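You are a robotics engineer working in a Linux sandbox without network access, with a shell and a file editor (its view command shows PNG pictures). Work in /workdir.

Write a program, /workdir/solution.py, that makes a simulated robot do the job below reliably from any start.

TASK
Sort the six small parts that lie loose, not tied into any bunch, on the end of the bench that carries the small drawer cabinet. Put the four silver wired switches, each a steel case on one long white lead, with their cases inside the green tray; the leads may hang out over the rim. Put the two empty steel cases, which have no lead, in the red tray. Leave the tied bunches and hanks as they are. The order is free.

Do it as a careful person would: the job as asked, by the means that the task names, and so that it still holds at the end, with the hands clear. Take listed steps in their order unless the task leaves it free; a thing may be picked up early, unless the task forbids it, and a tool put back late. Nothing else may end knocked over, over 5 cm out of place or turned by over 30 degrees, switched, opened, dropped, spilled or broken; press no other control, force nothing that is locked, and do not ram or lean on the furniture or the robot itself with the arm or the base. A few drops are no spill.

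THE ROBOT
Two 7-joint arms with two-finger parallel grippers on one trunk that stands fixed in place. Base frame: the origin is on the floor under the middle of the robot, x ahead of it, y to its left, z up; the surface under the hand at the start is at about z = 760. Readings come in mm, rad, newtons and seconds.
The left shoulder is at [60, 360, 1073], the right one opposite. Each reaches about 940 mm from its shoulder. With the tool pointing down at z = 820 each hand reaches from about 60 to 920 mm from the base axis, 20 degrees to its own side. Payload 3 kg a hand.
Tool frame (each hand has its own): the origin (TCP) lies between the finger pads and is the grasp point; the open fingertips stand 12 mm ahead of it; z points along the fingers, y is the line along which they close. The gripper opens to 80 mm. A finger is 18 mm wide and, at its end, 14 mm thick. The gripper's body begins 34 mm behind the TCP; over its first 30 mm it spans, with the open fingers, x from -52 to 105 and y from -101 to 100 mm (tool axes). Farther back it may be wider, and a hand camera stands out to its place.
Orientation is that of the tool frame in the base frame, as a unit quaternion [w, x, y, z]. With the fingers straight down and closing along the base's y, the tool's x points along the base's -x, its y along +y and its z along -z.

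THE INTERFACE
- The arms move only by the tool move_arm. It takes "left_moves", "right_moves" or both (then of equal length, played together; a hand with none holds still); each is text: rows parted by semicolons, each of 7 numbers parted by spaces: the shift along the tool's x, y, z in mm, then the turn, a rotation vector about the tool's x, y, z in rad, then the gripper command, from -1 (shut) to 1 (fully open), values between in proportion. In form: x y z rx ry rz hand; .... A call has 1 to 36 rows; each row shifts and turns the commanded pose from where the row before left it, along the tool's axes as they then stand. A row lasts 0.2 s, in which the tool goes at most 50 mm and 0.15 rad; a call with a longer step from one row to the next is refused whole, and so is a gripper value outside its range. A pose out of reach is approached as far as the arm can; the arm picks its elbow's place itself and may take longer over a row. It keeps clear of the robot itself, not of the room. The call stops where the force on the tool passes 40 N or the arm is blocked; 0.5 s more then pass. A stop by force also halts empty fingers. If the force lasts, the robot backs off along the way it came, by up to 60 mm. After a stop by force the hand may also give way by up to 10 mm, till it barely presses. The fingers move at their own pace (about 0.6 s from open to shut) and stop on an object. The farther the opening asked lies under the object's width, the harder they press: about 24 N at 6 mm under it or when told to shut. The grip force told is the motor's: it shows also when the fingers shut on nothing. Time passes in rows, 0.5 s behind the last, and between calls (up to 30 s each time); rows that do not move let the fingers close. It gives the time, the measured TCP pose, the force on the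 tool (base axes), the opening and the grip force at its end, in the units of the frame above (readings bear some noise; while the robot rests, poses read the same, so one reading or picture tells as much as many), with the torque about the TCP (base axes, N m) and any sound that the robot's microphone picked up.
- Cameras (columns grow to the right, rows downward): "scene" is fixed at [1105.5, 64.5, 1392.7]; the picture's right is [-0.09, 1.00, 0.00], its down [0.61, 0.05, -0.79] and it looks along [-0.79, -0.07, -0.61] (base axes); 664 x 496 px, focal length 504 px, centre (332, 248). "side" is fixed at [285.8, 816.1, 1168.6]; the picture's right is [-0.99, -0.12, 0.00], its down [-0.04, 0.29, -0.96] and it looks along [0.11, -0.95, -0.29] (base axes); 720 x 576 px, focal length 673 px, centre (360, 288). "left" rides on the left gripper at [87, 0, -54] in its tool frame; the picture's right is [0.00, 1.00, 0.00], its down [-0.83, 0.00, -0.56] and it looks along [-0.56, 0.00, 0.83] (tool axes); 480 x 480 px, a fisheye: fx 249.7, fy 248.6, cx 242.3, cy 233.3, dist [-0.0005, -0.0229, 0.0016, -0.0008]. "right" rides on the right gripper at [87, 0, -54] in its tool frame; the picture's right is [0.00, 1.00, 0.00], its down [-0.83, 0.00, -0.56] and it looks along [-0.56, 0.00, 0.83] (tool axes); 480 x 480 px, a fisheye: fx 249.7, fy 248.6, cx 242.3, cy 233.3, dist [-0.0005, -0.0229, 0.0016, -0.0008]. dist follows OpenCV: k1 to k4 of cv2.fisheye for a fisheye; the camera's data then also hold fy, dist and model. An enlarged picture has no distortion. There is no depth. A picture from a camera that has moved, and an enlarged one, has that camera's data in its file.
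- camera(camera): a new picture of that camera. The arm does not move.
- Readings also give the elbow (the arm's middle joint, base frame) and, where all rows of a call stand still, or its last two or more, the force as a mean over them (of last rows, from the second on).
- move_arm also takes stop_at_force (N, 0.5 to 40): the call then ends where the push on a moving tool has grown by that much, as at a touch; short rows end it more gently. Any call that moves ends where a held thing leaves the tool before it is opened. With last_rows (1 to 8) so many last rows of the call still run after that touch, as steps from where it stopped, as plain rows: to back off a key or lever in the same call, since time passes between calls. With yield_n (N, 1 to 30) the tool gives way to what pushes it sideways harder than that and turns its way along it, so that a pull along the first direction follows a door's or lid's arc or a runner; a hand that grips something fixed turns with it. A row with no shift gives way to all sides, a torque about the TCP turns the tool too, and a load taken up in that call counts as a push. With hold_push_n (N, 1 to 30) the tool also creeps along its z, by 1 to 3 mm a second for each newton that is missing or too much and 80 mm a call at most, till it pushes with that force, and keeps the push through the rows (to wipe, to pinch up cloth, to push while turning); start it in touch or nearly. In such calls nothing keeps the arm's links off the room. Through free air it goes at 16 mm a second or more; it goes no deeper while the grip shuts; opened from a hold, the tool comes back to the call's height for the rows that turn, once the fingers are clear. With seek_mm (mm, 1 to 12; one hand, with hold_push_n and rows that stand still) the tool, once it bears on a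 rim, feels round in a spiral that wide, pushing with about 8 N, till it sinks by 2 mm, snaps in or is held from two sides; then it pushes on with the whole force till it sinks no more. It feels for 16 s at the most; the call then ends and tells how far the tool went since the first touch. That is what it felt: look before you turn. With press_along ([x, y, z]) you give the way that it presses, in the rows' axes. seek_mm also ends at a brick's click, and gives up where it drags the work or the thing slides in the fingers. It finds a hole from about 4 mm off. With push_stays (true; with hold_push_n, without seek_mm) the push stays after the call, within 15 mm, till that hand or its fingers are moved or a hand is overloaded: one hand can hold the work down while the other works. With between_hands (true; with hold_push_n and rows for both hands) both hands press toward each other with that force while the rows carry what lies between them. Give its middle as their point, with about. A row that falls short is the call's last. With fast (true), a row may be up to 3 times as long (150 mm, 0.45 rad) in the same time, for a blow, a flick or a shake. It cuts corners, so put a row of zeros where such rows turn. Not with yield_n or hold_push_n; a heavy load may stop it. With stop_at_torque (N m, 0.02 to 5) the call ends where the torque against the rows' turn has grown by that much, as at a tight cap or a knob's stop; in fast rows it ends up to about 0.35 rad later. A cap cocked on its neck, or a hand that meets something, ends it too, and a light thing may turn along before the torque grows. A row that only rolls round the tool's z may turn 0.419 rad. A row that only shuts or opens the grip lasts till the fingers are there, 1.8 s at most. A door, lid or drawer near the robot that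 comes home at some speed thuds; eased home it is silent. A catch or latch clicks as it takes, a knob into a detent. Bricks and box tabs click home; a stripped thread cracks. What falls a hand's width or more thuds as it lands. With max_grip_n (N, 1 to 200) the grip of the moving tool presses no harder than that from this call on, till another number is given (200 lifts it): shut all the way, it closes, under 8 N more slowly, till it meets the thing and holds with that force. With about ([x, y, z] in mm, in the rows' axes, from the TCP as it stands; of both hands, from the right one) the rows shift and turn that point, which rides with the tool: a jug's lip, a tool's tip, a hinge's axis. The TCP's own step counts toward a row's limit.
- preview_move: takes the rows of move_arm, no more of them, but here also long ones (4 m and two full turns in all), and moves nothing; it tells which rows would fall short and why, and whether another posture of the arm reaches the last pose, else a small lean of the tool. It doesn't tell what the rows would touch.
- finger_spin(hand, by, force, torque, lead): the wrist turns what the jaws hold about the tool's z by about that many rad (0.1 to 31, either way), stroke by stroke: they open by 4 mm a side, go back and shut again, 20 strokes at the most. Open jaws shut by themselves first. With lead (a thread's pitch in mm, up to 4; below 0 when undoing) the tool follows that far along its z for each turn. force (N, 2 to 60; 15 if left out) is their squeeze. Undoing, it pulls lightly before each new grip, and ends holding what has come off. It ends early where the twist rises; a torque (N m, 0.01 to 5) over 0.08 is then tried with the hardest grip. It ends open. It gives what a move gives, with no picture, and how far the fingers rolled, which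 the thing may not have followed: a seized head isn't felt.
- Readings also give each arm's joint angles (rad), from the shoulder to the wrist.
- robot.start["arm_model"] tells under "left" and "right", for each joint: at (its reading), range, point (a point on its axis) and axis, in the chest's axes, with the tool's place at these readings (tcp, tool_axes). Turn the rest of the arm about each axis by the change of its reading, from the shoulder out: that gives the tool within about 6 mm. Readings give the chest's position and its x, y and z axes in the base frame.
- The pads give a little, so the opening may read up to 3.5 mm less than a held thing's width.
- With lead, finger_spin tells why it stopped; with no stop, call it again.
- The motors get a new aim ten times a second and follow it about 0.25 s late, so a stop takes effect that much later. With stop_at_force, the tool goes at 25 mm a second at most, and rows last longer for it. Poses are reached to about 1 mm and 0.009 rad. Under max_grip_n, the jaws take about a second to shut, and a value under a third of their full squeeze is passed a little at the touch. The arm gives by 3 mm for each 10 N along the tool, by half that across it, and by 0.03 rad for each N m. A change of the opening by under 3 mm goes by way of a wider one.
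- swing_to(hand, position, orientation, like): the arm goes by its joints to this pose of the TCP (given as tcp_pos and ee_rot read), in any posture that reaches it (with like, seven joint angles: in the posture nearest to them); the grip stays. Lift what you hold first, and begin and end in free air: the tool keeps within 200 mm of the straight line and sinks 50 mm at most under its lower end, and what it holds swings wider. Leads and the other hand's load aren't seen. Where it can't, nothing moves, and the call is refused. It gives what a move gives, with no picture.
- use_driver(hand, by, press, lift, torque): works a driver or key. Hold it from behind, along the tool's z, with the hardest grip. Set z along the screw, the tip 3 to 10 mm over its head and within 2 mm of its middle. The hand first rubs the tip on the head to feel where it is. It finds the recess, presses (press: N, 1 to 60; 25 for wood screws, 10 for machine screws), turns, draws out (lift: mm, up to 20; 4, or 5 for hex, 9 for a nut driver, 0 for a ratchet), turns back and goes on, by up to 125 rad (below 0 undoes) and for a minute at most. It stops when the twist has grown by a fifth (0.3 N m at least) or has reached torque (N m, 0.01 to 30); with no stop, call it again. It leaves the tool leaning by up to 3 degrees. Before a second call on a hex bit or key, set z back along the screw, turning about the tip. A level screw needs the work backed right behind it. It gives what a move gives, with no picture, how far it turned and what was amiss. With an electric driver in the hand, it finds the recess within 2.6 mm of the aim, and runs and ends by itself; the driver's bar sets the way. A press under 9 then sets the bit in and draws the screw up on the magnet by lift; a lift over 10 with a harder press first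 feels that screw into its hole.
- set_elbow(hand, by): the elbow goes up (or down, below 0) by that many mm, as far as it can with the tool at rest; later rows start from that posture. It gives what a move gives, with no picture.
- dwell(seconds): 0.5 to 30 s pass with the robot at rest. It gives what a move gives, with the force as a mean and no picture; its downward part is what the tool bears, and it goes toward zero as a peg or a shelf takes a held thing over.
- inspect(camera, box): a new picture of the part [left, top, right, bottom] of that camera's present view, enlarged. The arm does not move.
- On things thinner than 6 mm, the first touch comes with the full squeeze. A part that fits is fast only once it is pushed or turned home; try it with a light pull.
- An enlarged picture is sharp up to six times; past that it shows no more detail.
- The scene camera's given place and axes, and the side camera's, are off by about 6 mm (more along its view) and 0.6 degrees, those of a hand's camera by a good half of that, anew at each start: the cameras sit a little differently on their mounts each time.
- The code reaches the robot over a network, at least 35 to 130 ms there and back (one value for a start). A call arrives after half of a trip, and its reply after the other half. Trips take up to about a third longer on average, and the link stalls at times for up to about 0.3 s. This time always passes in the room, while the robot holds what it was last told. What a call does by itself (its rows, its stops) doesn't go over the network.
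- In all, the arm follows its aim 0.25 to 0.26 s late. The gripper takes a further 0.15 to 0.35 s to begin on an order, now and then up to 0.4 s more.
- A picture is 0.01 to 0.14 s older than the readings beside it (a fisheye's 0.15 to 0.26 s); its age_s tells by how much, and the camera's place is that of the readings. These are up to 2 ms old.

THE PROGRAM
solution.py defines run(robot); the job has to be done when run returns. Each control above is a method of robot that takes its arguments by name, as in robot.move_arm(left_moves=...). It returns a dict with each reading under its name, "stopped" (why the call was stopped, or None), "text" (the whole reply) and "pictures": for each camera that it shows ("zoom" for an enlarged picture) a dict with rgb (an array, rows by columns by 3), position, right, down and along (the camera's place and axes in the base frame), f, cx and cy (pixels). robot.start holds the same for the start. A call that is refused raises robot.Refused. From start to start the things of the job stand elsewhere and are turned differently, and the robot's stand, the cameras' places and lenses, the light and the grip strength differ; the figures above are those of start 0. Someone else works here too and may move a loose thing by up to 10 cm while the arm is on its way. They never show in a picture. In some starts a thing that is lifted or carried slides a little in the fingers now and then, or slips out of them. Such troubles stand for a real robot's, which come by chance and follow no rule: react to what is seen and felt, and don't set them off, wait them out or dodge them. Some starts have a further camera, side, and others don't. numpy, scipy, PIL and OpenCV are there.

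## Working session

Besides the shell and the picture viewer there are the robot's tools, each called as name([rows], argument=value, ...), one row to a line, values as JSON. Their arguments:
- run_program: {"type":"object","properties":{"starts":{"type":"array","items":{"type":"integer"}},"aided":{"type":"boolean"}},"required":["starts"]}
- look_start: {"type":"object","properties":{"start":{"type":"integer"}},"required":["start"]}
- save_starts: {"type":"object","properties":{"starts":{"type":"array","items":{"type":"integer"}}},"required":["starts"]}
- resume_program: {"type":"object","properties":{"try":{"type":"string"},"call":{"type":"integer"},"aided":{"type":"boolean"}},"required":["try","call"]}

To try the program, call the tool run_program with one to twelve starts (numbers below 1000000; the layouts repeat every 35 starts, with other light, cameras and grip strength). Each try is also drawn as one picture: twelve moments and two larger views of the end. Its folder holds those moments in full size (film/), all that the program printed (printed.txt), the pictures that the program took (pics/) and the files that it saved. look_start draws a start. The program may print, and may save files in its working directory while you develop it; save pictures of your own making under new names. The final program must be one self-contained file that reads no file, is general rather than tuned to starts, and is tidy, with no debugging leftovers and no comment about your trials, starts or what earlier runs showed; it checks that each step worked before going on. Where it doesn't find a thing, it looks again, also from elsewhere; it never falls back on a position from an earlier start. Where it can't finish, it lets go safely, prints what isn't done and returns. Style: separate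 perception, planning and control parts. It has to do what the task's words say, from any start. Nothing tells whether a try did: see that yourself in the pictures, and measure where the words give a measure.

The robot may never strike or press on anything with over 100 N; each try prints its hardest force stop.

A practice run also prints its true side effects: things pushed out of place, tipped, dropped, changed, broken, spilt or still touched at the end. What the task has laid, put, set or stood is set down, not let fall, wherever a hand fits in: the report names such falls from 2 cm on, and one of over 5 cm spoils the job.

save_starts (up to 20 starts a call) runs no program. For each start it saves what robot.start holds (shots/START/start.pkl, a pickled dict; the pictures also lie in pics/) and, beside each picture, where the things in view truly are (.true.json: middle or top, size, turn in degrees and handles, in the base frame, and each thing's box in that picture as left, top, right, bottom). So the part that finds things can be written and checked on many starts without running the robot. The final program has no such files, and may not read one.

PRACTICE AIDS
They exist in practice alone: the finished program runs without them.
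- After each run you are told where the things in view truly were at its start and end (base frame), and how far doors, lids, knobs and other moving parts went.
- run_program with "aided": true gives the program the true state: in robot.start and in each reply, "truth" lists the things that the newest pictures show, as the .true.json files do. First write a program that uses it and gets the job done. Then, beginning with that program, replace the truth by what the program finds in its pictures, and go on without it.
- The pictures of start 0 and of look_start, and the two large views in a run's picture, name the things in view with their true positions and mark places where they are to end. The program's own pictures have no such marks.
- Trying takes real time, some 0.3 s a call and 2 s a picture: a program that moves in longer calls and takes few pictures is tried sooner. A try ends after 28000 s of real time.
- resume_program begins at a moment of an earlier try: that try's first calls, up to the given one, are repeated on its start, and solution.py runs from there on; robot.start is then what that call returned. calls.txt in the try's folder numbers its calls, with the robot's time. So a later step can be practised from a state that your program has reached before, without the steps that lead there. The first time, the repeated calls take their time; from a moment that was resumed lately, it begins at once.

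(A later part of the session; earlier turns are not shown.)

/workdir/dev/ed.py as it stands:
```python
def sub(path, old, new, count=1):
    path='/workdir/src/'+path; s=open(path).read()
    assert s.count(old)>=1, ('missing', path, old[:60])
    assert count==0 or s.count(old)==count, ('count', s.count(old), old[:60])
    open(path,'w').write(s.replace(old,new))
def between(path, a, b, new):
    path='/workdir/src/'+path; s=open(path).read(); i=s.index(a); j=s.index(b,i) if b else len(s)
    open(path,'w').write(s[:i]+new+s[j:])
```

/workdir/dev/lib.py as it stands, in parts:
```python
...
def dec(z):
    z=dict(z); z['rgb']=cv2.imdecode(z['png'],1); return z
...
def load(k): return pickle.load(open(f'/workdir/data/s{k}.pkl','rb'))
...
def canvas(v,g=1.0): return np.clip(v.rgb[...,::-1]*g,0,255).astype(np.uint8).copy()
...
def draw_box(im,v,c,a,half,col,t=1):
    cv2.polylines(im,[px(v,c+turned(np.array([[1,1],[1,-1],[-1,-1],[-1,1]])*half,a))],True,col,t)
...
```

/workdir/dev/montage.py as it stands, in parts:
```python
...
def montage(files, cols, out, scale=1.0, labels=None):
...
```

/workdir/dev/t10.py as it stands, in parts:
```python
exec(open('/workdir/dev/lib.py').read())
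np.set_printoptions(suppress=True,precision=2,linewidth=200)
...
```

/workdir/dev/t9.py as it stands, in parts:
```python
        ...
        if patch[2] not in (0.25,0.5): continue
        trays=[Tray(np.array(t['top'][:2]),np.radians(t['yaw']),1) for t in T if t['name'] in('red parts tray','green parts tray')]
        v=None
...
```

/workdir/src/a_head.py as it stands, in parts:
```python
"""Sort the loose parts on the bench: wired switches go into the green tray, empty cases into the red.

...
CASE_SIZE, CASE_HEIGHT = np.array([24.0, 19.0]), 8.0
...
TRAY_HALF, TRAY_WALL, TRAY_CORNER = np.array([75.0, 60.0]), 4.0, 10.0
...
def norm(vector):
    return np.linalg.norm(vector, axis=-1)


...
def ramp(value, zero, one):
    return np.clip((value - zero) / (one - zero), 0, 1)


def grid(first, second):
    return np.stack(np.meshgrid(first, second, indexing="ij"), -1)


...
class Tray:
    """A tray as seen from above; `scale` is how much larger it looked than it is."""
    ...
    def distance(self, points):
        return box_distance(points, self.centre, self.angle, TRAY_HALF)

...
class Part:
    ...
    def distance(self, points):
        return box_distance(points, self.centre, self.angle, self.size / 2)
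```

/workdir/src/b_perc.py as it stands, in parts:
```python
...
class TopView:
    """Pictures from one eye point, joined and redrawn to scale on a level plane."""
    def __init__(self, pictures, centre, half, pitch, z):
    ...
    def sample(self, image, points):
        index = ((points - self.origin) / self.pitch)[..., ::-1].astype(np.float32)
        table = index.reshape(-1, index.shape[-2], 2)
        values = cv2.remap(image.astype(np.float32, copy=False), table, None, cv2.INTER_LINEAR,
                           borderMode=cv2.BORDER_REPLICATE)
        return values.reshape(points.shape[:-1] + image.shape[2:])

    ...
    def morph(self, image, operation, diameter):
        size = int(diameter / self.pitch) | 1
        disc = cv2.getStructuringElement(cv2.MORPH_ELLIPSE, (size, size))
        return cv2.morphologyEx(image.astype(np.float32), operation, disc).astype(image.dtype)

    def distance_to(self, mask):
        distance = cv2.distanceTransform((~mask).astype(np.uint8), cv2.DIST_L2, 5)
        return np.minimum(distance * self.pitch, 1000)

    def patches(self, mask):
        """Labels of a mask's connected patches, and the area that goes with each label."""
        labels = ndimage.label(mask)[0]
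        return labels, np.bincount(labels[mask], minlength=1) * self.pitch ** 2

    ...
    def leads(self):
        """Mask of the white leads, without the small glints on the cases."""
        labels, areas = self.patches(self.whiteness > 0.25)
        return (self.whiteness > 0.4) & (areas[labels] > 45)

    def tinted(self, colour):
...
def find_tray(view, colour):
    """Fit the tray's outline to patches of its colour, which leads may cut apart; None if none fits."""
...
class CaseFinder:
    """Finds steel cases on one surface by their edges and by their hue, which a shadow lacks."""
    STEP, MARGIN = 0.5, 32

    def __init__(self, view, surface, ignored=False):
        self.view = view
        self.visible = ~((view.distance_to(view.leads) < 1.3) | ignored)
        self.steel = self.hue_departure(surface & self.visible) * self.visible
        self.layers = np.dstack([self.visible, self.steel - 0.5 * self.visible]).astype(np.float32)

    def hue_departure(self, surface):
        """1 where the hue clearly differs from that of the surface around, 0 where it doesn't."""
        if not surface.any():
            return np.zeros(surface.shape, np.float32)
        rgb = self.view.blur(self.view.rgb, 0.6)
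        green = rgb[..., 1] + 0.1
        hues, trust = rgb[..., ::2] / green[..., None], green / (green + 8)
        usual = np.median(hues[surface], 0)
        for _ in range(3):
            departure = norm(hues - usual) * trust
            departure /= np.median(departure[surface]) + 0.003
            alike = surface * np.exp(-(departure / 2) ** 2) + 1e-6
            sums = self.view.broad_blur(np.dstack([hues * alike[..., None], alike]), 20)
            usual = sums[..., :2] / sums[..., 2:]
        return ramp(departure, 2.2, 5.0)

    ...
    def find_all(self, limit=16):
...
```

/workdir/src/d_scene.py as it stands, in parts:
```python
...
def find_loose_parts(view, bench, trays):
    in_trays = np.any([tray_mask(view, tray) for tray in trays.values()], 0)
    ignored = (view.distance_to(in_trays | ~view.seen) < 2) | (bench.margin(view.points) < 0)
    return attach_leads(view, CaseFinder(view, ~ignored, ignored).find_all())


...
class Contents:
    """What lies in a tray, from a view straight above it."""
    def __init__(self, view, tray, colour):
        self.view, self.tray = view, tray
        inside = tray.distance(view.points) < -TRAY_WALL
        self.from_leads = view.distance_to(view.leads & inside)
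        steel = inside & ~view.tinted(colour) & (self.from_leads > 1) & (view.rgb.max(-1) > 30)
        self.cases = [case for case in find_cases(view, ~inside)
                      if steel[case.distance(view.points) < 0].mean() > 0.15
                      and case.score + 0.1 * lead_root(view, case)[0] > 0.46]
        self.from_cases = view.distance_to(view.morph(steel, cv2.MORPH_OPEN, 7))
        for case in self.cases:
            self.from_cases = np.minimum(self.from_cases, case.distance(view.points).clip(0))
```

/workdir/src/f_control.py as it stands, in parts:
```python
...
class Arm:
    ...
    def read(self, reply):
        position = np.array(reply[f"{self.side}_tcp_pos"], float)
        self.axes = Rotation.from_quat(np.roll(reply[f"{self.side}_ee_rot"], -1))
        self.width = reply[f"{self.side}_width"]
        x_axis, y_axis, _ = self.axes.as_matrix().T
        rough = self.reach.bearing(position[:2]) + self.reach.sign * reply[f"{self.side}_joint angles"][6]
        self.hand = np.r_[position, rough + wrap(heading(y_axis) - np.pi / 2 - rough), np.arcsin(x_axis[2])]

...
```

View /workdir/view/a.png

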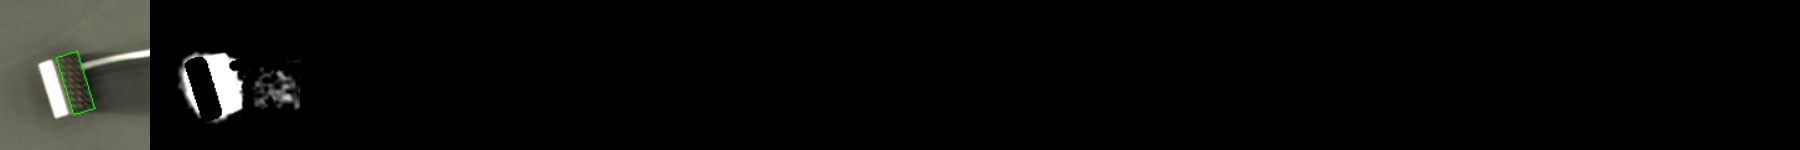

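```bash
cd /workdir; cat > /tmp/e.py <<'E'
exec(open('/workdir/dev/ed.py').read())
sub('b_perc.py','''        labels, areas = self.patches(self.whiteness > 0.25)
        return (self.whiteness > 0.4) & (areas[labels] > 45)
''','''        labels = ndimage.label(self.whiteness > 0.25)[0]
        spans = self.pitch * norm([(0, 0)] + [labels[box].shape for box in ndimage.find_objects(labels)])
        return (self.whiteness > 0.4) & (spans[labels] > 1.5 * CASE_SIZE[0])
''')
sub('b_perc.py','without the small glints','without the glints')
between('d_scene.py','        self.from_leads = view',None,'''        finder = CaseFinder(view, inside, ~inside)
        self.cases = finder.find_all()
        self.from_leads = view.distance_to(view.leads & inside)
        self.from_cases = view.distance_to(view.morph(finder.steel > 0.5, cv2.MORPH_OPEN, 5))
        for case in self.cases:
            self.from_cases = np.minimum(self.from_cases, case.distance(view.points).clip(0))


''')
E
python3 /tmp/e.py
cat > dev/t11.py <<'E'
exec(open('/workdir/dev/lib.py').read())
# tray contents benchmark
np.set_printoptions(suppress=True,precision=2,linewidth=200)
ims=[];good=[];bad=[];n=0
for run in sorted(glob.glob('runs/'+sys.argv[1])):
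    seen=set()
    for f in sorted(glob.glob(run+'/v*.pkl')):
        P,patch,T=pickle.load(open(f,'rb'))
        if patch[2]!=0.4: continue
        for t in T:
            if t['name'] in('red parts tray','green parts tray') and norm(np.array(t['top'][:2])-patch[0])<30:
                q=Tray(np.array(t['top'][:2]),np.radians(t['yaw']),1); col=t['name'].split()[0]
                C=[np.array(c['centre'][:2]) for c in T if c['name'] in('wired switch','steel case') and c['centre'][2]<810 and q.distance(np.array(c['centre'][:2]))<0]
                key=(col,len(C),tuple(np.round(np.sum(C,0)/6)) if C else 0)
                if key in seen: continue
                seen.add(key); n+=1
                v=TopView([dec(p) for p in P],*patch); tr=find_tray(v,col); K=Contents(v,tr,col)
                left=list(K.cases); miss=0
                for c in C:
                    m=min(left,key=lambda p:norm(p.centre-c),default=None)
                    if m and norm(m.centre-c)<12: left.remove(m); good.append(m.score)
                    else: miss+=1
                bad+=[p.score for p in left]
                if miss or left or any(p.score<.45 for p in K.cases):
                    print(f[5:-4],col,len(C),'miss',miss,'false',[round(p.score,2) for p in left],[round(p.score,2) for p in K.cases])
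                    im=canvas(v,1.5); ins=tr.distance(v.points)<-TRAY_WALL; st=CaseFinder(v,ins,~ins).steel
                    for p in K.cases: draw_box(im,v,p.centre,p.angle,p.size/2,(0,0,255) if p in left else (0,255,255))
                    pts=tr.centre+grid(*[np.linspace(-75,75,220)]*2)
                    ims+=[v.sample(im,pts).astype(np.uint8),np.repeat(v.sample(st*255,pts)[...,None],3,2).astype(np.uint8)]
print(n,'good',np.percentile(good,[0,2,5,10,50]),'bad',sorted(np.round(bad,2)))
montage(ims[:40],8,'view/a.png')
E
time python3 dev/t11.py '0[01][19]_*'
```

```text
009_start0/v002 red 0 miss 0 false [0.54, 0.53, 0.49, 0.46, 0.46, 0.4, 0.24] [0.54, 0.53, 0.49, 0.46, 0.46, 0.4, 0.24]
009_start0/v007 red 1 miss 0 false [0.51, 0.49, 0.48, 0.46, 0.27] [1.25, 0.51, 0.49, 0.48, 0.46, 0.27]
009_start0/v012 green 0 miss 0 false [0.48, 0.44, 0.42, 0.42, 0.41] [0.48, 0.44, 0.42, 0.42, 0.41]
009_start0/v017 green 1 miss 0 false [0.47, 0.44, 0.44, 0.42, 0.4] [0.69, 0.47, 0.44, 0.44, 0.42, 0.4]
009_start0/v022 green 2 miss 0 false [0.43, 0.39] [1.07, 0.68, 0.43, 0.39]
009_start0/v032 green 3 miss 0 false [0.47, 0.44, 0.39, 0.38] [0.93, 0.87, 0.74, 0.47, 0.44, 0.39, 0.38]
009_start0/v045 red 2 miss 0 false [0.53, 0.51, 0.47, 0.44, 0.44, 0.43, 0.4] [1.27, 1.24, 0.53, 0.51, 0.47, 0.44, 0.44, 0.43, 0.4]
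009_start1/v002 red 0 miss 0 false [0.54, 0.5, 0.47, 0.45, 0.42, 0.38] [0.54, 0.5, 0.47, 0.45, 0.42, 0.38]
009_start1/v007 red 1 miss 0 false [0.53, 0.52, 0.47, 0.44, 0.43, 0.4] [1.19, 0.53, 0.52, 0.47, 0.44, 0.43, 0.4]
009_start1/v009 green 0 miss 0 false [0.45, 0.42, 0.39, 0.33] [0.45, 0.42, 0.39, 0.33]
009_start1/v012 green 1 miss 0 false [0.44, 0.43, 0.41, 0.41] [1.15, 0.44, 0.43, 0.41, 0.41]
009_start1/v019 green 2 miss 0 false [0.41] [0.61, 0.5, 0.41]
009_start1/v029 green 4 miss 1 false [] [1.17, 0.94, 0.58]
009_start1/v035 red 2 miss 0 false [0.51, 0.51, 0.47, 0.46, 0.43, 0.39] [1.21, 1.19, 0.51, 0.51, 0.47, 0.46, 0.43, 0.39]
009_start13/v002 red 0 miss 0 false [0.55, 0.52, 0.52, 0.49] [0.55, 0.52, 0.52, 0.49]
009_start13/v007 red 1 miss 0 false [0.53, 0.52, 0.51, 0.48, 0.48, 0.39] [1.25, 0.53, 0.52, 0.51, 0.48, 0.48, 0.39]
009_start13/v012 red 2 miss 0 false [0.52, 0.51, 0.49, 0.48, 0.46] [1.27, 1.23, 0.52, 0.51, 0.49, 0.48, 0.46]
009_start13/v016 green 0 miss 0 false [0.46, 0.44, 0.42, 0.39, 0.37] [0.46, 0.44, 0.42, 0.39, 0.37]
009_start13/v019 green 1 miss 0 false [0.46, 0.45, 0.45, 0.44, 0.38] [1.15, 0.46, 0.45, 0.45, 0.44, 0.38]
009_start13/v024 green 2 miss 0 false [0.38] [0.93, 0.79, 0.38]
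009_start13/v039 green 4 miss 0 false [0.41] [1.13, 1.12, 0.78, 0.73, 0.41]
011_start0/v002 red 0 miss 0 false [0.55, 0.53, 0.5, 0.47, 0.47, 0.4, 0.23] [0.55, 0.53, 0.5, 0.47, 0.47, 0.4, 0.23]
011_start0/v007 red 1 miss 0 false [0.54, 0.49, 0.48, 0.47] [1.26, 0.54, 0.49, 0.48, 0.47]
011_start0/v014 red 2 miss 0 false [0.5, 0.5, 0.46, 0.45] [1.22, 1.18, 0.5, 0.5, 0.46, 0.45]
011_start0/v016 green 0 miss 0 false [0.47, 0.45, 0.45, 0.43, 0.43, 0.42, 0.42, 0.41] [0.47, 0.45, 0.45, 0.43, 0.43, 0.42, 0.42, 0.41]
011_start0/v020 green 1 miss 0 false [0.45, 0.43, 0.42, 0.4] [0.87, 0.45, 0.43, 0.42, 0.4]
011_start0/v025 green 2 miss 0 false [0.46, 0.43, 0.42, 0.41] [1.18, 0.9, 0.46, 0.43, 0.42, 0.41]
011_start0/v030 green 3 miss 0 false [0.48, 0.43, 0.39] [1.08, 0.95, 0.69, 0.48, 0.43, 0.39]
011_start0/v035 green 4 miss 0 false [0.48, 0.43] [0.93, 0.83, 0.67, 0.65, 0.48, 0.43]
011_start10/v002 red 0 miss 0 false [0.52, 0.5, 0.5, 0.48, 0.48, 0.48] [0.52, 0.5, 0.5, 0.48, 0.48, 0.48]
011_start10/v007 red 1 miss 0 false [0.52, 0.52, 0.51, 0.48, 0.47, 0.46] [1.27, 0.52, 0.52, 0.51, 0.48, 0.47, 0.46]
011_start10/v011 green 0 miss 0 false [0.47, 0.46, 0.44, 0.44, 0.42] [0.47, 0.46, 0.44, 0.44, 0.42]
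011_start10/v014 green 1 miss 0 false [0.48, 0.44, 0.43, 0.4] [1.18, 0.48, 0.44, 0.43, 0.4]
011_start10/v019 green 2 miss 0 false [0.46, 0.44, 0.44, 0.43, 0.42] [1.12, 1.12, 0.46, 0.44, 0.44, 0.43, 0.42]
011_start10/v025 red 2 miss 0 false [0.52, 0.51, 0.5, 0.48, 0.44] [1.27, 1.24, 0.52, 0.51, 0.5, 0.48, 0.44]
011_start10/v030 green 3 miss 0 false [0.47, 0.45, 0.43, 0.41] [1.14, 1.14, 0.98, 0.47, 0.45, 0.43, 0.41]
011_start10/v036 green 4 miss 0 false [0.45, 0.44] [1.17, 0.99, 0.82, 0.76, 0.45, 0.44]
011_start2/v002 red 0 miss 0 false [0.53, 0.49, 0.47, 0.47, 0.47, 0.43] [0.53, 0.49, 0.47, 0.47, 0.47, 0.43]
011_start2/v007 red 1 miss 0 false [0.5, 0.49, 0.48, 0.48, 0.44] [1.23, 0.5, 0.49, 0.48, 0.48, 0.44]
011_start2/v011 green 0 miss 0 false [0.44, 0.41, 0.38] [0.44, 0.41, 0.38]
011_start2/v014 green 1 miss 0 false [0.41, 0.39] [0.9, 0.41, 0.39]
011_start3/v002 red 0 miss 0 false [0.52, 0.5, 0.49, 0.49, 0.49, 0.48, 0.44] [0.52, 0.5, 0.49, 0.49, 0.49, 0.48, 0.44]
011_start3/v007 red 1 miss 0 false [0.51, 0.51, 0.5, 0.46] [1.19, 0.51, 0.51, 0.5, 0.46]
011_start3/v014 red 2 miss 0 false [0.55, 0.53, 0.52, 0.5, 0.5] [1.28, 1.23, 0.55, 0.53, 0.52, 0.5, 0.5]
011_start3/v016 green 0 miss 0 false [0.5, 0.48, 0.48, 0.47, 0.42, 0.41] [0.5, 0.48, 0.48, 0.47, 0.42, 0.41]
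011_start3/v019 green 1 miss 0 false [0.5, 0.47, 0.45, 0.45] [0.57, 0.5, 0.47, 0.45, 0.45]
011_start3/v024 green 2 miss 0 false [0.49, 0.46, 0.44, 0.42, 0.39] [0.91, 0.87, 0.49, 0.46, 0.44, 0.42, 0.39]
011_start3/v029 green 3 miss 0 false [0.44, 0.42, 0.39] [0.89, 0.79, 0.71, 0.44, 0.42, 0.39]
011_start3/v034 green 4 miss 0 false [0.49, 0.43, 0.38] [1.08, 1.04, 1.0, 0.76, 0.49, 0.43, 0.38]
011_start4/v002 red 0 miss 0 false [0.49, 0.49, 0.46, 0.46, 0.44, 0.42, 0.41] [0.49, 0.49, 0.46, 0.46, 0.44, 0.42, 0.41]
011_start4/v007 red 1 miss 0 false [0.47, 0.46, 0.46, 0.45, 0.42, 0.4] [1.27, 0.47, 0.46, 0.46, 0.45, 0.42, 0.4]
011_start4/v012 red 2 miss 0 false [0.48, 0.46, 0.46, 0.46, 0.42, 0.41] [1.28, 1.26, 0.48, 0.46, 0.46, 0.46, 0.42, 0.41]
011_start5/v002 red 0 miss 0 false [0.54, 0.45, 0.41, 0.35] [0.54, 0.45, 0.41, 0.35]
011_start5/v007 red 1 miss 0 false [0.52, 0.46, 0.36] [1.23, 0.52, 0.46, 0.36]
011_start5/v011 green 0 miss 0 false [0.51, 0.47, 0.43, 0.42, 0.4] [0.51, 0.47, 0.43, 0.42, 0.4]
011_start5/v014 green 1 miss 0 false [0.49, 0.46, 0.42, 0.41, 0.4] [1.19, 0.49, 0.46, 0.42, 0.41, 0.4]
011_start5/v019 green 2 miss 0 false [0.53, 0.47, 0.42] [1.2, 1.19, 0.53, 0.47, 0.42]
011_start5/v024 green 3 miss 1 false [0.44, 0.44] [1.17, 1.16, 0.44, 0.44]
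011_start5/v029 red 2 miss 0 false [0.56, 0.47] [1.27, 1.26, 0.56, 0.47]
011_start5/v034 green 4 miss 1 false [0.44, 0.4] [1.18, 1.04, 0.84, 0.44, 0.4]
011_start6/v002 red 0 miss 0 false [0.54, 0.51, 0.47, 0.45, 0.45, 0.41] [0.54, 0.51, 0.47, 0.45, 0.45, 0.41]
011_start6/v007 red 1 miss 0 false [0.53, 0.53, 0.46, 0.45, 0.44, 0.4] [1.25, 0.53, 0.53, 0.46, 0.45, 0.44, 0.4]
011_start6/v012 green 0 miss 0 false [0.46, 0.46, 0.45, 0.44] [0.46, 0.46, 0.45, 0.44]
011_start6/v015 green 1 miss 0 false [0.49, 0.49, 0.46] [0.85, 0.49, 0.49, 0.46]
011_start6/v020 green 2 miss 0 false [0.45, 0.43, 0.42, 0.42] [0.76, 0.63, 0.45, 0.43, 0.42, 0.42]
011_start6/v025 green 3 miss 1 false [0.45, 0.45, 0.44] [1.15, 0.53, 0.45, 0.45, 0.44]
011_start6/v032 red 2 miss 0 false [0.51, 0.51, 0.45, 0.45, 0.43, 0.4] [1.26, 0.93, 0.51, 0.51, 0.45, 0.45, 0.43, 0.4]
011_start6/v037 red 3 miss 0 false [0.53, 0.49, 0.46, 0.44, 0.41] [1.27, 1.24, 0.85, 0.53, 0.49, 0.46, 0.44, 0.41]
011_start6/v039 green 3 miss 0 false [0.45, 0.43] [1.02, 0.68, 0.65, 0.45, 0.43]
011_start6/v049 green 4 miss 1 false [0.5, 0.47, 0.43, 0.42] [1.12, 0.83, 0.52, 0.5, 0.47, 0.43, 0.42]
011_start6/v052 red 2 miss 0 false [0.52, 0.51, 0.49, 0.47, 0.46, 0.4] [1.27, 1.26, 0.52, 0.51, 0.49, 0.47, 0.46, 0.4]
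011_start7/v002 red 0 miss 0 false [0.51, 0.51, 0.5, 0.47, 0.42] [0.51, 0.51, 0.5, 0.47, 0.42]
011_start7/v007 red 1 miss 0 false [0.5, 0.5, 0.49, 0.43, 0.42, 0.41] [1.22, 0.5, 0.5, 0.49, 0.43, 0.42, 0.41]
011_start7/v009 green 0 miss 0 false [0.55, 0.49, 0.43, 0.42, 0.34] [0.55, 0.49, 0.43, 0.42, 0.34]
011_start7/v012 green 1 miss 0 false [0.51, 0.47, 0.44] [0.86, 0.51, 0.47, 0.44]
011_start7/v017 green 2 miss 0 false [0.49, 0.46, 0.43, 0.42] [1.22, 1.09, 0.49, 0.46, 0.43, 0.42]
011_start7/v022 red 2 miss 0 false [0.51, 0.51, 0.47, 0.43, 0.42] [1.22, 1.19, 0.51, 0.51, 0.47, 0.43, 0.42]
011_start7/v027 green 3 miss 1 false [0.46, 0.45, 0.43, 0.42] [1.1, 1.06, 0.46, 0.45, 0.43, 0.42]
011_start7/v032 green 4 miss 0 false [0.46] [1.09, 0.9, 0.88, 0.6, 0.46]
011_start8/v002 red 0 miss 0 false [0.5, 0.47, 0.46] [0.5, 0.47, 0.46]
011_start9/v002 red 0 miss 0 false [0.5, 0.47, 0.47, 0.42, 0.37, 0.36] [0.5, 0.47, 0.47, 0.42, 0.37, 0.36]
011_start9/v008 red 1 miss 0 false [0.5, 0.47, 0.43, 0.42, 0.35] [1.19, 0.5, 0.47, 0.43, 0.42, 0.35]
011_start9/v015 red 2 miss 0 false [0.51, 0.5, 0.48, 0.4] [1.26, 1.24, 0.51, 0.5, 0.48, 0.4]
011_start9/v017 green 0 miss 0 false [0.52, 0.5, 0.42, 0.4, 0.39, 0.37] [0.52, 0.5, 0.42, 0.4, 0.39, 0.37]
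011_start9/v020 green 1 miss 0 false [0.49, 0.47, 0.43, 0.4, 0.37] [1.16, 0.49, 0.47, 0.43, 0.4, 0.37]
011_start9/v025 green 2 miss 1 false [0.52, 0.45, 0.41] [0.79, 0.52, 0.45, 0.41]
011_start9/v030 green 3 miss 0 false [0.45, 0.43, 0.42, 0.42, 0.41] [1.09, 0.8, 0.54, 0.45, 0.43, 0.42, 0.42, 0.41]
011_start9/v035 green 4 miss 0 false [0.44] [1.1, 0.78, 0.68, 0.64, 0.44]
90 good [0.5  0.53 0.59 0.67 1.08] bad [np.float64(0.23), np.float64(0.24), np.float64(0.27), np.float64(0.33), np.float64(0.34), np.float64(0.35), np.float64(0.35), np.float64(0.36), np.float64(0.36), np.float64(0.37), np.float64(0.37), np.float64(0.37), np.float64(0.37), np.float64(0.38), np.float64(0.38), np.float64(0.38), np.float64(0.38), np.float64(0.38), np.float64(0.38), np.float64(0.39), np.float64(0.39), np.float64(0.39), np.float64(0.39), np.float64(0.39), np.float64(0.39), np.float64(0.39), np.float64(0.39), np.float64(0.39), np.float64(0.39), np.float64(0.39), np.float64(0.4), np.float64(0.4), np.float64(0.4), np.float64(0.4), np.float64(0.4), np.float64(0.4), np.float64(0.4), np.float64(0.4), np.float64(0.4), np.float64(0.4), np.float64(0.4), np.float64(0.4), np.float64(0.4), np.float64(0.4), np.float64(0.4), np.float64(0.4), np.float64(0.4), np.float64(0.41), np.float64(0.41), np.float64(0.41), np.float64(0.41), np.float64(0.41), np.float64(0.41), np.float64(0.41), np.float64(0.41), np.float64(0.41), np.float64(0.41), np.float64(0.41), np.float64(0.41), np.float64(0.41), np.float64(0.41), np.float64(0.41), np.float64(0.41), np.float64(0.41), np.float64(0.41), np.float64(0.41), np.float64(0.41), np.float64(0.42), np.float64(0.42), np.float64(0.42), np.float64(0.42), np.float64(0.42), np.float64(0.42), np.float64(0.42), np.float64(0.42), np.float64(0.42), np.float64(0.42), np.float64(0.42),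 np.float64(0.42), np.float64(0.42), np.float64(0.42), np.float64(0.42), np.float64(0.42), np.float64(0.42), np.float64(0.42), np.float64(0.42), np.float64(0.42), np.float64(0.42), np.float64(0.42), np.float64(0.42), np.float64(0.42), np.float64(0.42), np.float64(0.42), np.float64(0.42), np.float64(0.42), np.float64(0.42), np.float64(0.42), np.float64(0.42), np.float64(0.42), np.float64(0.42), np.float64(0.42), np.float64(0.42), np.float64(0.43), np.float64(0.43), np.float64(0.43), np.float64(0.43), np.float64(0.43), np.float64(0.43), np.float64(0.43), np.float64(0.43), np.float64(0.43), np.float64(0.43), np.float64(0.43), np.float64(0.43), np.float64(0.43), np.float64(0.43), np.float64(0.43), np.float64(0.43), np.float64(0.43), np.float64(0.43), np.float64(0.43), np.float64(0.43), np.float64(0.43), np.float64(0.43), np.float64(0.43), np.float64(0.43), np.float64(0.43), np.float64(0.43), np.float64(0.43), np.float64(0.43), np.float64(0.43), np.float64(0.44), np.float64(0.44), np.float64(0.44), np.float64(0.44), np.float64(0.44), np.float64(0.44), np.float64(0.44), np.float64(0.44), np.float64(0.44), np.float64(0.44), np.float64(0.44), np.float64(0.44), np.float64(0.44), np.float64(0.44), np.float64(0.44), np.float64(0.44), np.float64(0.44), np.float64(0.44), np.float64(0.44), np.float64(0.44), np.float64(0.44), np.float64(0.44), np.float64(0.44), np.float64(0.44), np.float64(0.44), np.float64(0.44), np.float64(0.44), np.float64(0.44), np.float64(0.44), np.float64(0.44), np.float64(0.44), np.float64(0.44), np.float64(0.45), np.float64(0.45), np.float64(0.45), np.float64(0.45), np.float64(0.45), np.float64(0.45), np.float64(0.45), np.float64(0.45), np.float64(0.45), np.float64(0.45), np.float64(0.45), np.float64(0.45), np.float64(0.45), np.float64(0.45), np.float64(0.45),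 np.float64(0.45), np.float64(0.45), np.float64(0.45), np.float64(0.45), np.float64(0.45), np.float64(0.45), np.float64(0.45), np.float64(0.45), np.float64(0.45), np.float64(0.45), np.float64(0.45), np.float64(0.45), np.float64(0.46), np.float64(0.46), np.float64(0.46), np.float64(0.46), np.float64(0.46), np.float64(0.46), np.float64(0.46), np.float64(0.46), np.float64(0.46), np.float64(0.46), np.float64(0.46), np.float64(0.46), np.float64(0.46), np.float64(0.46), np.float64(0.46), np.float64(0.46), np.float64(0.46), np.float64(0.46), np.float64(0.46), np.float64(0.46), np.float64(0.46), np.float64(0.46), np.float64(0.46), np.float64(0.46), np.float64(0.46), np.float64(0.46), np.float64(0.46), np.float64(0.46), np.float64(0.46), np.float64(0.46), np.float64(0.46), np.float64(0.46), np.float64(0.46), np.float64(0.47), np.float64(0.47), np.float64(0.47), np.float64(0.47), np.float64(0.47), np.float64(0.47), np.float64(0.47), np.float64(0.47), np.float64(0.47), np.float64(0.47), np.float64(0.47), np.float64(0.47), np.float64(0.47), np.float64(0.47), np.float64(0.47), np.float64(0.47), np.float64(0.47), np.float64(0.47), np.float64(0.47), np.float64(0.47), np.float64(0.47), np.float64(0.47), np.float64(0.47), np.float64(0.47), np.float64(0.47), np.float64(0.47), np.float64(0.47), np.float64(0.47), np.float64(0.47), np.float64(0.47), np.float64(0.47), np.float64(0.47), np.float64(0.47), np.float64(0.48), np.float64(0.48), np.float64(0.48), np.float64(0.48), np.float64(0.48), np.float64(0.48), np.float64(0.48), np.float64(0.48), np.float64(0.48), np.float64(0.48), np.float64(0.48), np.float64(0.48), np.float64(0.48), np.float64(0.48), np.float64(0.48), np.float64(0.48), np.float64(0.48), np.float64(0.48), np.float64(0.48), np.float64(0.48), np.float64(0.48), np.float64(0.49),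 np.float64(0.49), np.float64(0.49), np.float64(0.49), np.float64(0.49), np.float64(0.49), np.float64(0.49), np.float64(0.49), np.float64(0.49), np.float64(0.49), np.float64(0.49), np.float64(0.49), np.float64(0.49), np.float64(0.49), np.float64(0.49), np.float64(0.49), np.float64(0.49), np.float64(0.49), np.float64(0.49), np.float64(0.49), np.float64(0.49), np.float64(0.49), np.float64(0.49), np.float64(0.5), np.float64(0.5), np.float64(0.5), np.float64(0.5), np.float64(0.5), np.float64(0.5), np.float64(0.5), np.float64(0.5), np.float64(0.5), np.float64(0.5), np.float64(0.5), np.float64(0.5), np.float64(0.5), np.float64(0.5), np.float64(0.5), np.float64(0.5), np.float64(0.5), np.float64(0.5), np.float64(0.5), np.float64(0.5), np.float64(0.5), np.float64(0.5), np.float64(0.5), np.float64(0.51), np.float64(0.51), np.float64(0.51), np.float64(0.51), np.float64(0.51), np.float64(0.51), np.float64(0.51), np.float64(0.51), np.float64(0.51), np.float64(0.51), np.float64(0.51), np.float64(0.51), np.float64(0.51), np.float64(0.51), np.float64(0.51), np.float64(0.51), np.float64(0.51), np.float64(0.51), np.float64(0.51), np.float64(0.51), np.float64(0.51), np.float64(0.52), np.float64(0.52), np.float64(0.52), np.float64(0.52), np.float64(0.52), np.float64(0.52), np.float64(0.52), np.float64(0.52), np.float64(0.52), np.float64(0.52), np.float64(0.52), np.float64(0.52), np.float64(0.52), np.float64(0.52), np.float64(0.52), np.float64(0.53), np.float64(0.53), np.float64(0.53), np.float64(0.53), np.float64(0.53), np.float64(0.53), np.float64(0.53), np.float64(0.53), np.float64(0.53), np.float64(0.53), np.float64(0.53), np.float64(0.54), np.float64(0.54), np.float64(0.54), np.float64(0.54), np.float64(0.54), np.float64(0.55), np.float64(0.55), np.float64(0.55), np.float64(0.55), np.float64(0.56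)]
real	1m51.616s
user	1m47.306s
sys	0m4.894s
```

View /workdir/view/a.png

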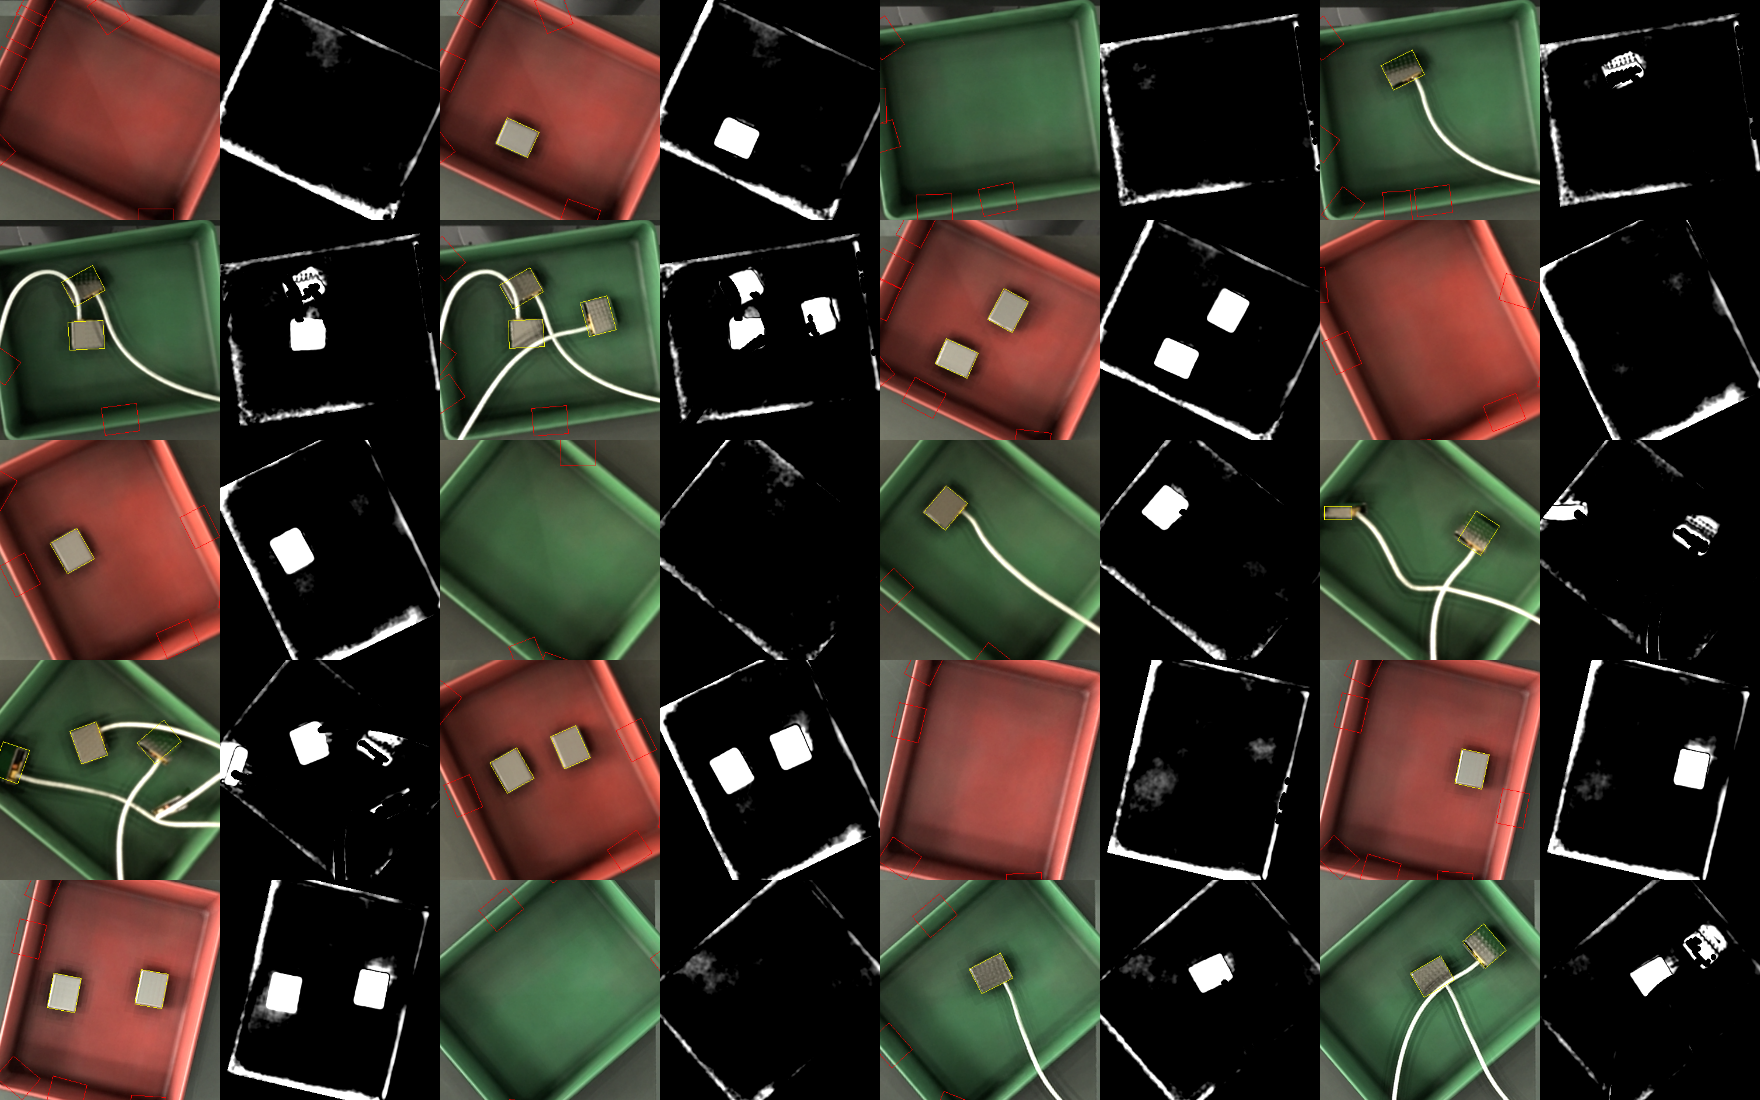

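```bash
cd /workdir; cat > /tmp/e.py <<'E'
exec(open('/workdir/dev/ed.py').read())
between('b_perc.py','    def __init__(self, view, surface, ignored=False)','    def hue_departure','''    def __init__(self, view, surface):
        self.view = view
        visible = view.distance_to(view.leads) > 1.3
        self.steel = view.morph(self.hue_departure(surface & visible), cv2.MORPH_CLOSE, 2.5) * visible
        self.layers = np.dstack([visible, self.steel - 0.5 * visible]).astype(np.float32)

''')
sub('b_perc.py','return ramp(departure, 2.2, 5.0)','return surface * ramp(departure, 2.2, 5.0)')
sub('d_scene.py','CaseFinder(view, inside, ~inside)','CaseFinder(view, inside)')
sub('d_scene.py','CaseFinder(view, ~ignored, ignored)','CaseFinder(view, ~ignored)')
sub('d_scene.py','tray.distance(view.points) < -TRAY_WALL\n','tray.distance(view.points) < -TRAY_WALL - 3\n')
E
python3 /tmp/e.py; sed -i 's/CaseFinder(v,ins,~ins)/CaseFinder(v,ins)/; s/ins=tr.distance(v.points)<-TRAY_WALL/ins=tr.distance(v.points)<-7/; s/if miss or left or any(p.score<.45 for p in K.cases):/if (miss or any(p.score>.36 for p in left) or any(p.score<.5 for p in K.cases if p not in left)) and len(ims)<40:/; s/sorted(np.round(bad,2))/len(bad),np.sort(bad)[-12:]/' dev/t11.py; python3 dev/t11.py '0[01][19]_*'
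```

```text
009_start0/v002 red 0 miss 0 false [0.38, 0.32] [0.38, 0.32]
009_start0/v045 red 2 miss 0 false [0.37, 0.32] [1.27, 1.24, 0.37, 0.32]
009_start1/v029 green 4 miss 1 false [] [1.17, 0.95, 0.63]
011_start0/v002 red 0 miss 0 false [0.37, 0.32] [0.37, 0.32]
011_start5/v002 red 0 miss 0 false [0.38] [0.38]
011_start5/v007 red 1 miss 0 false [0.39] [1.22, 0.39]
011_start5/v024 green 3 miss 1 false [] [1.18, 1.16]
011_start5/v034 green 4 miss 1 false [0.29] [1.19, 1.05, 0.98, 0.29]
011_start6/v025 green 3 miss 0 false [0.38] [1.15, 0.77, 0.55, 0.38]
011_start6/v037 red 3 miss 0 false [0.37, 0.3] [1.27, 1.25, 0.88, 0.37, 0.3]
011_start6/v049 green 4 miss 1 false [0.51, 0.27] [1.13, 0.84, 0.54, 0.51, 0.27]
011_start7/v009 green 0 miss 0 false [0.38, 0.27] [0.38, 0.27]
011_start7/v012 green 1 miss 0 false [0.38, 0.27] [0.88, 0.38, 0.27]
011_start7/v017 green 2 miss 0 false [0.38] [1.22, 1.09, 0.38]
011_start7/v027 green 3 miss 1 false [0.35] [1.1, 1.06, 0.35]
011_start7/v032 green 4 miss 0 false [0.37] [1.09, 0.89, 0.89, 0.71, 0.37]
011_start9/v015 red 2 miss 0 false [0.37, 0.31, 0.23] [1.26, 1.25, 0.37, 0.31, 0.23]
011_start9/v025 green 2 miss 0 false [0.29] [0.79, 0.45, 0.29]
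011_start9/v030 green 3 miss 0 false [0.38, 0.28] [1.09, 0.82, 0.47, 0.38, 0.28]
011_start9/v035 green 4 miss 0 false [0.37] [1.1, 0.76, 0.76, 0.64, 0.37]
90 good [0.45 0.55 0.62 0.69 1.08] bad 165 [0.37 0.37 0.37 0.38 0.38 0.38 0.38 0.38 0.38 0.38 0.39 0.51]
```

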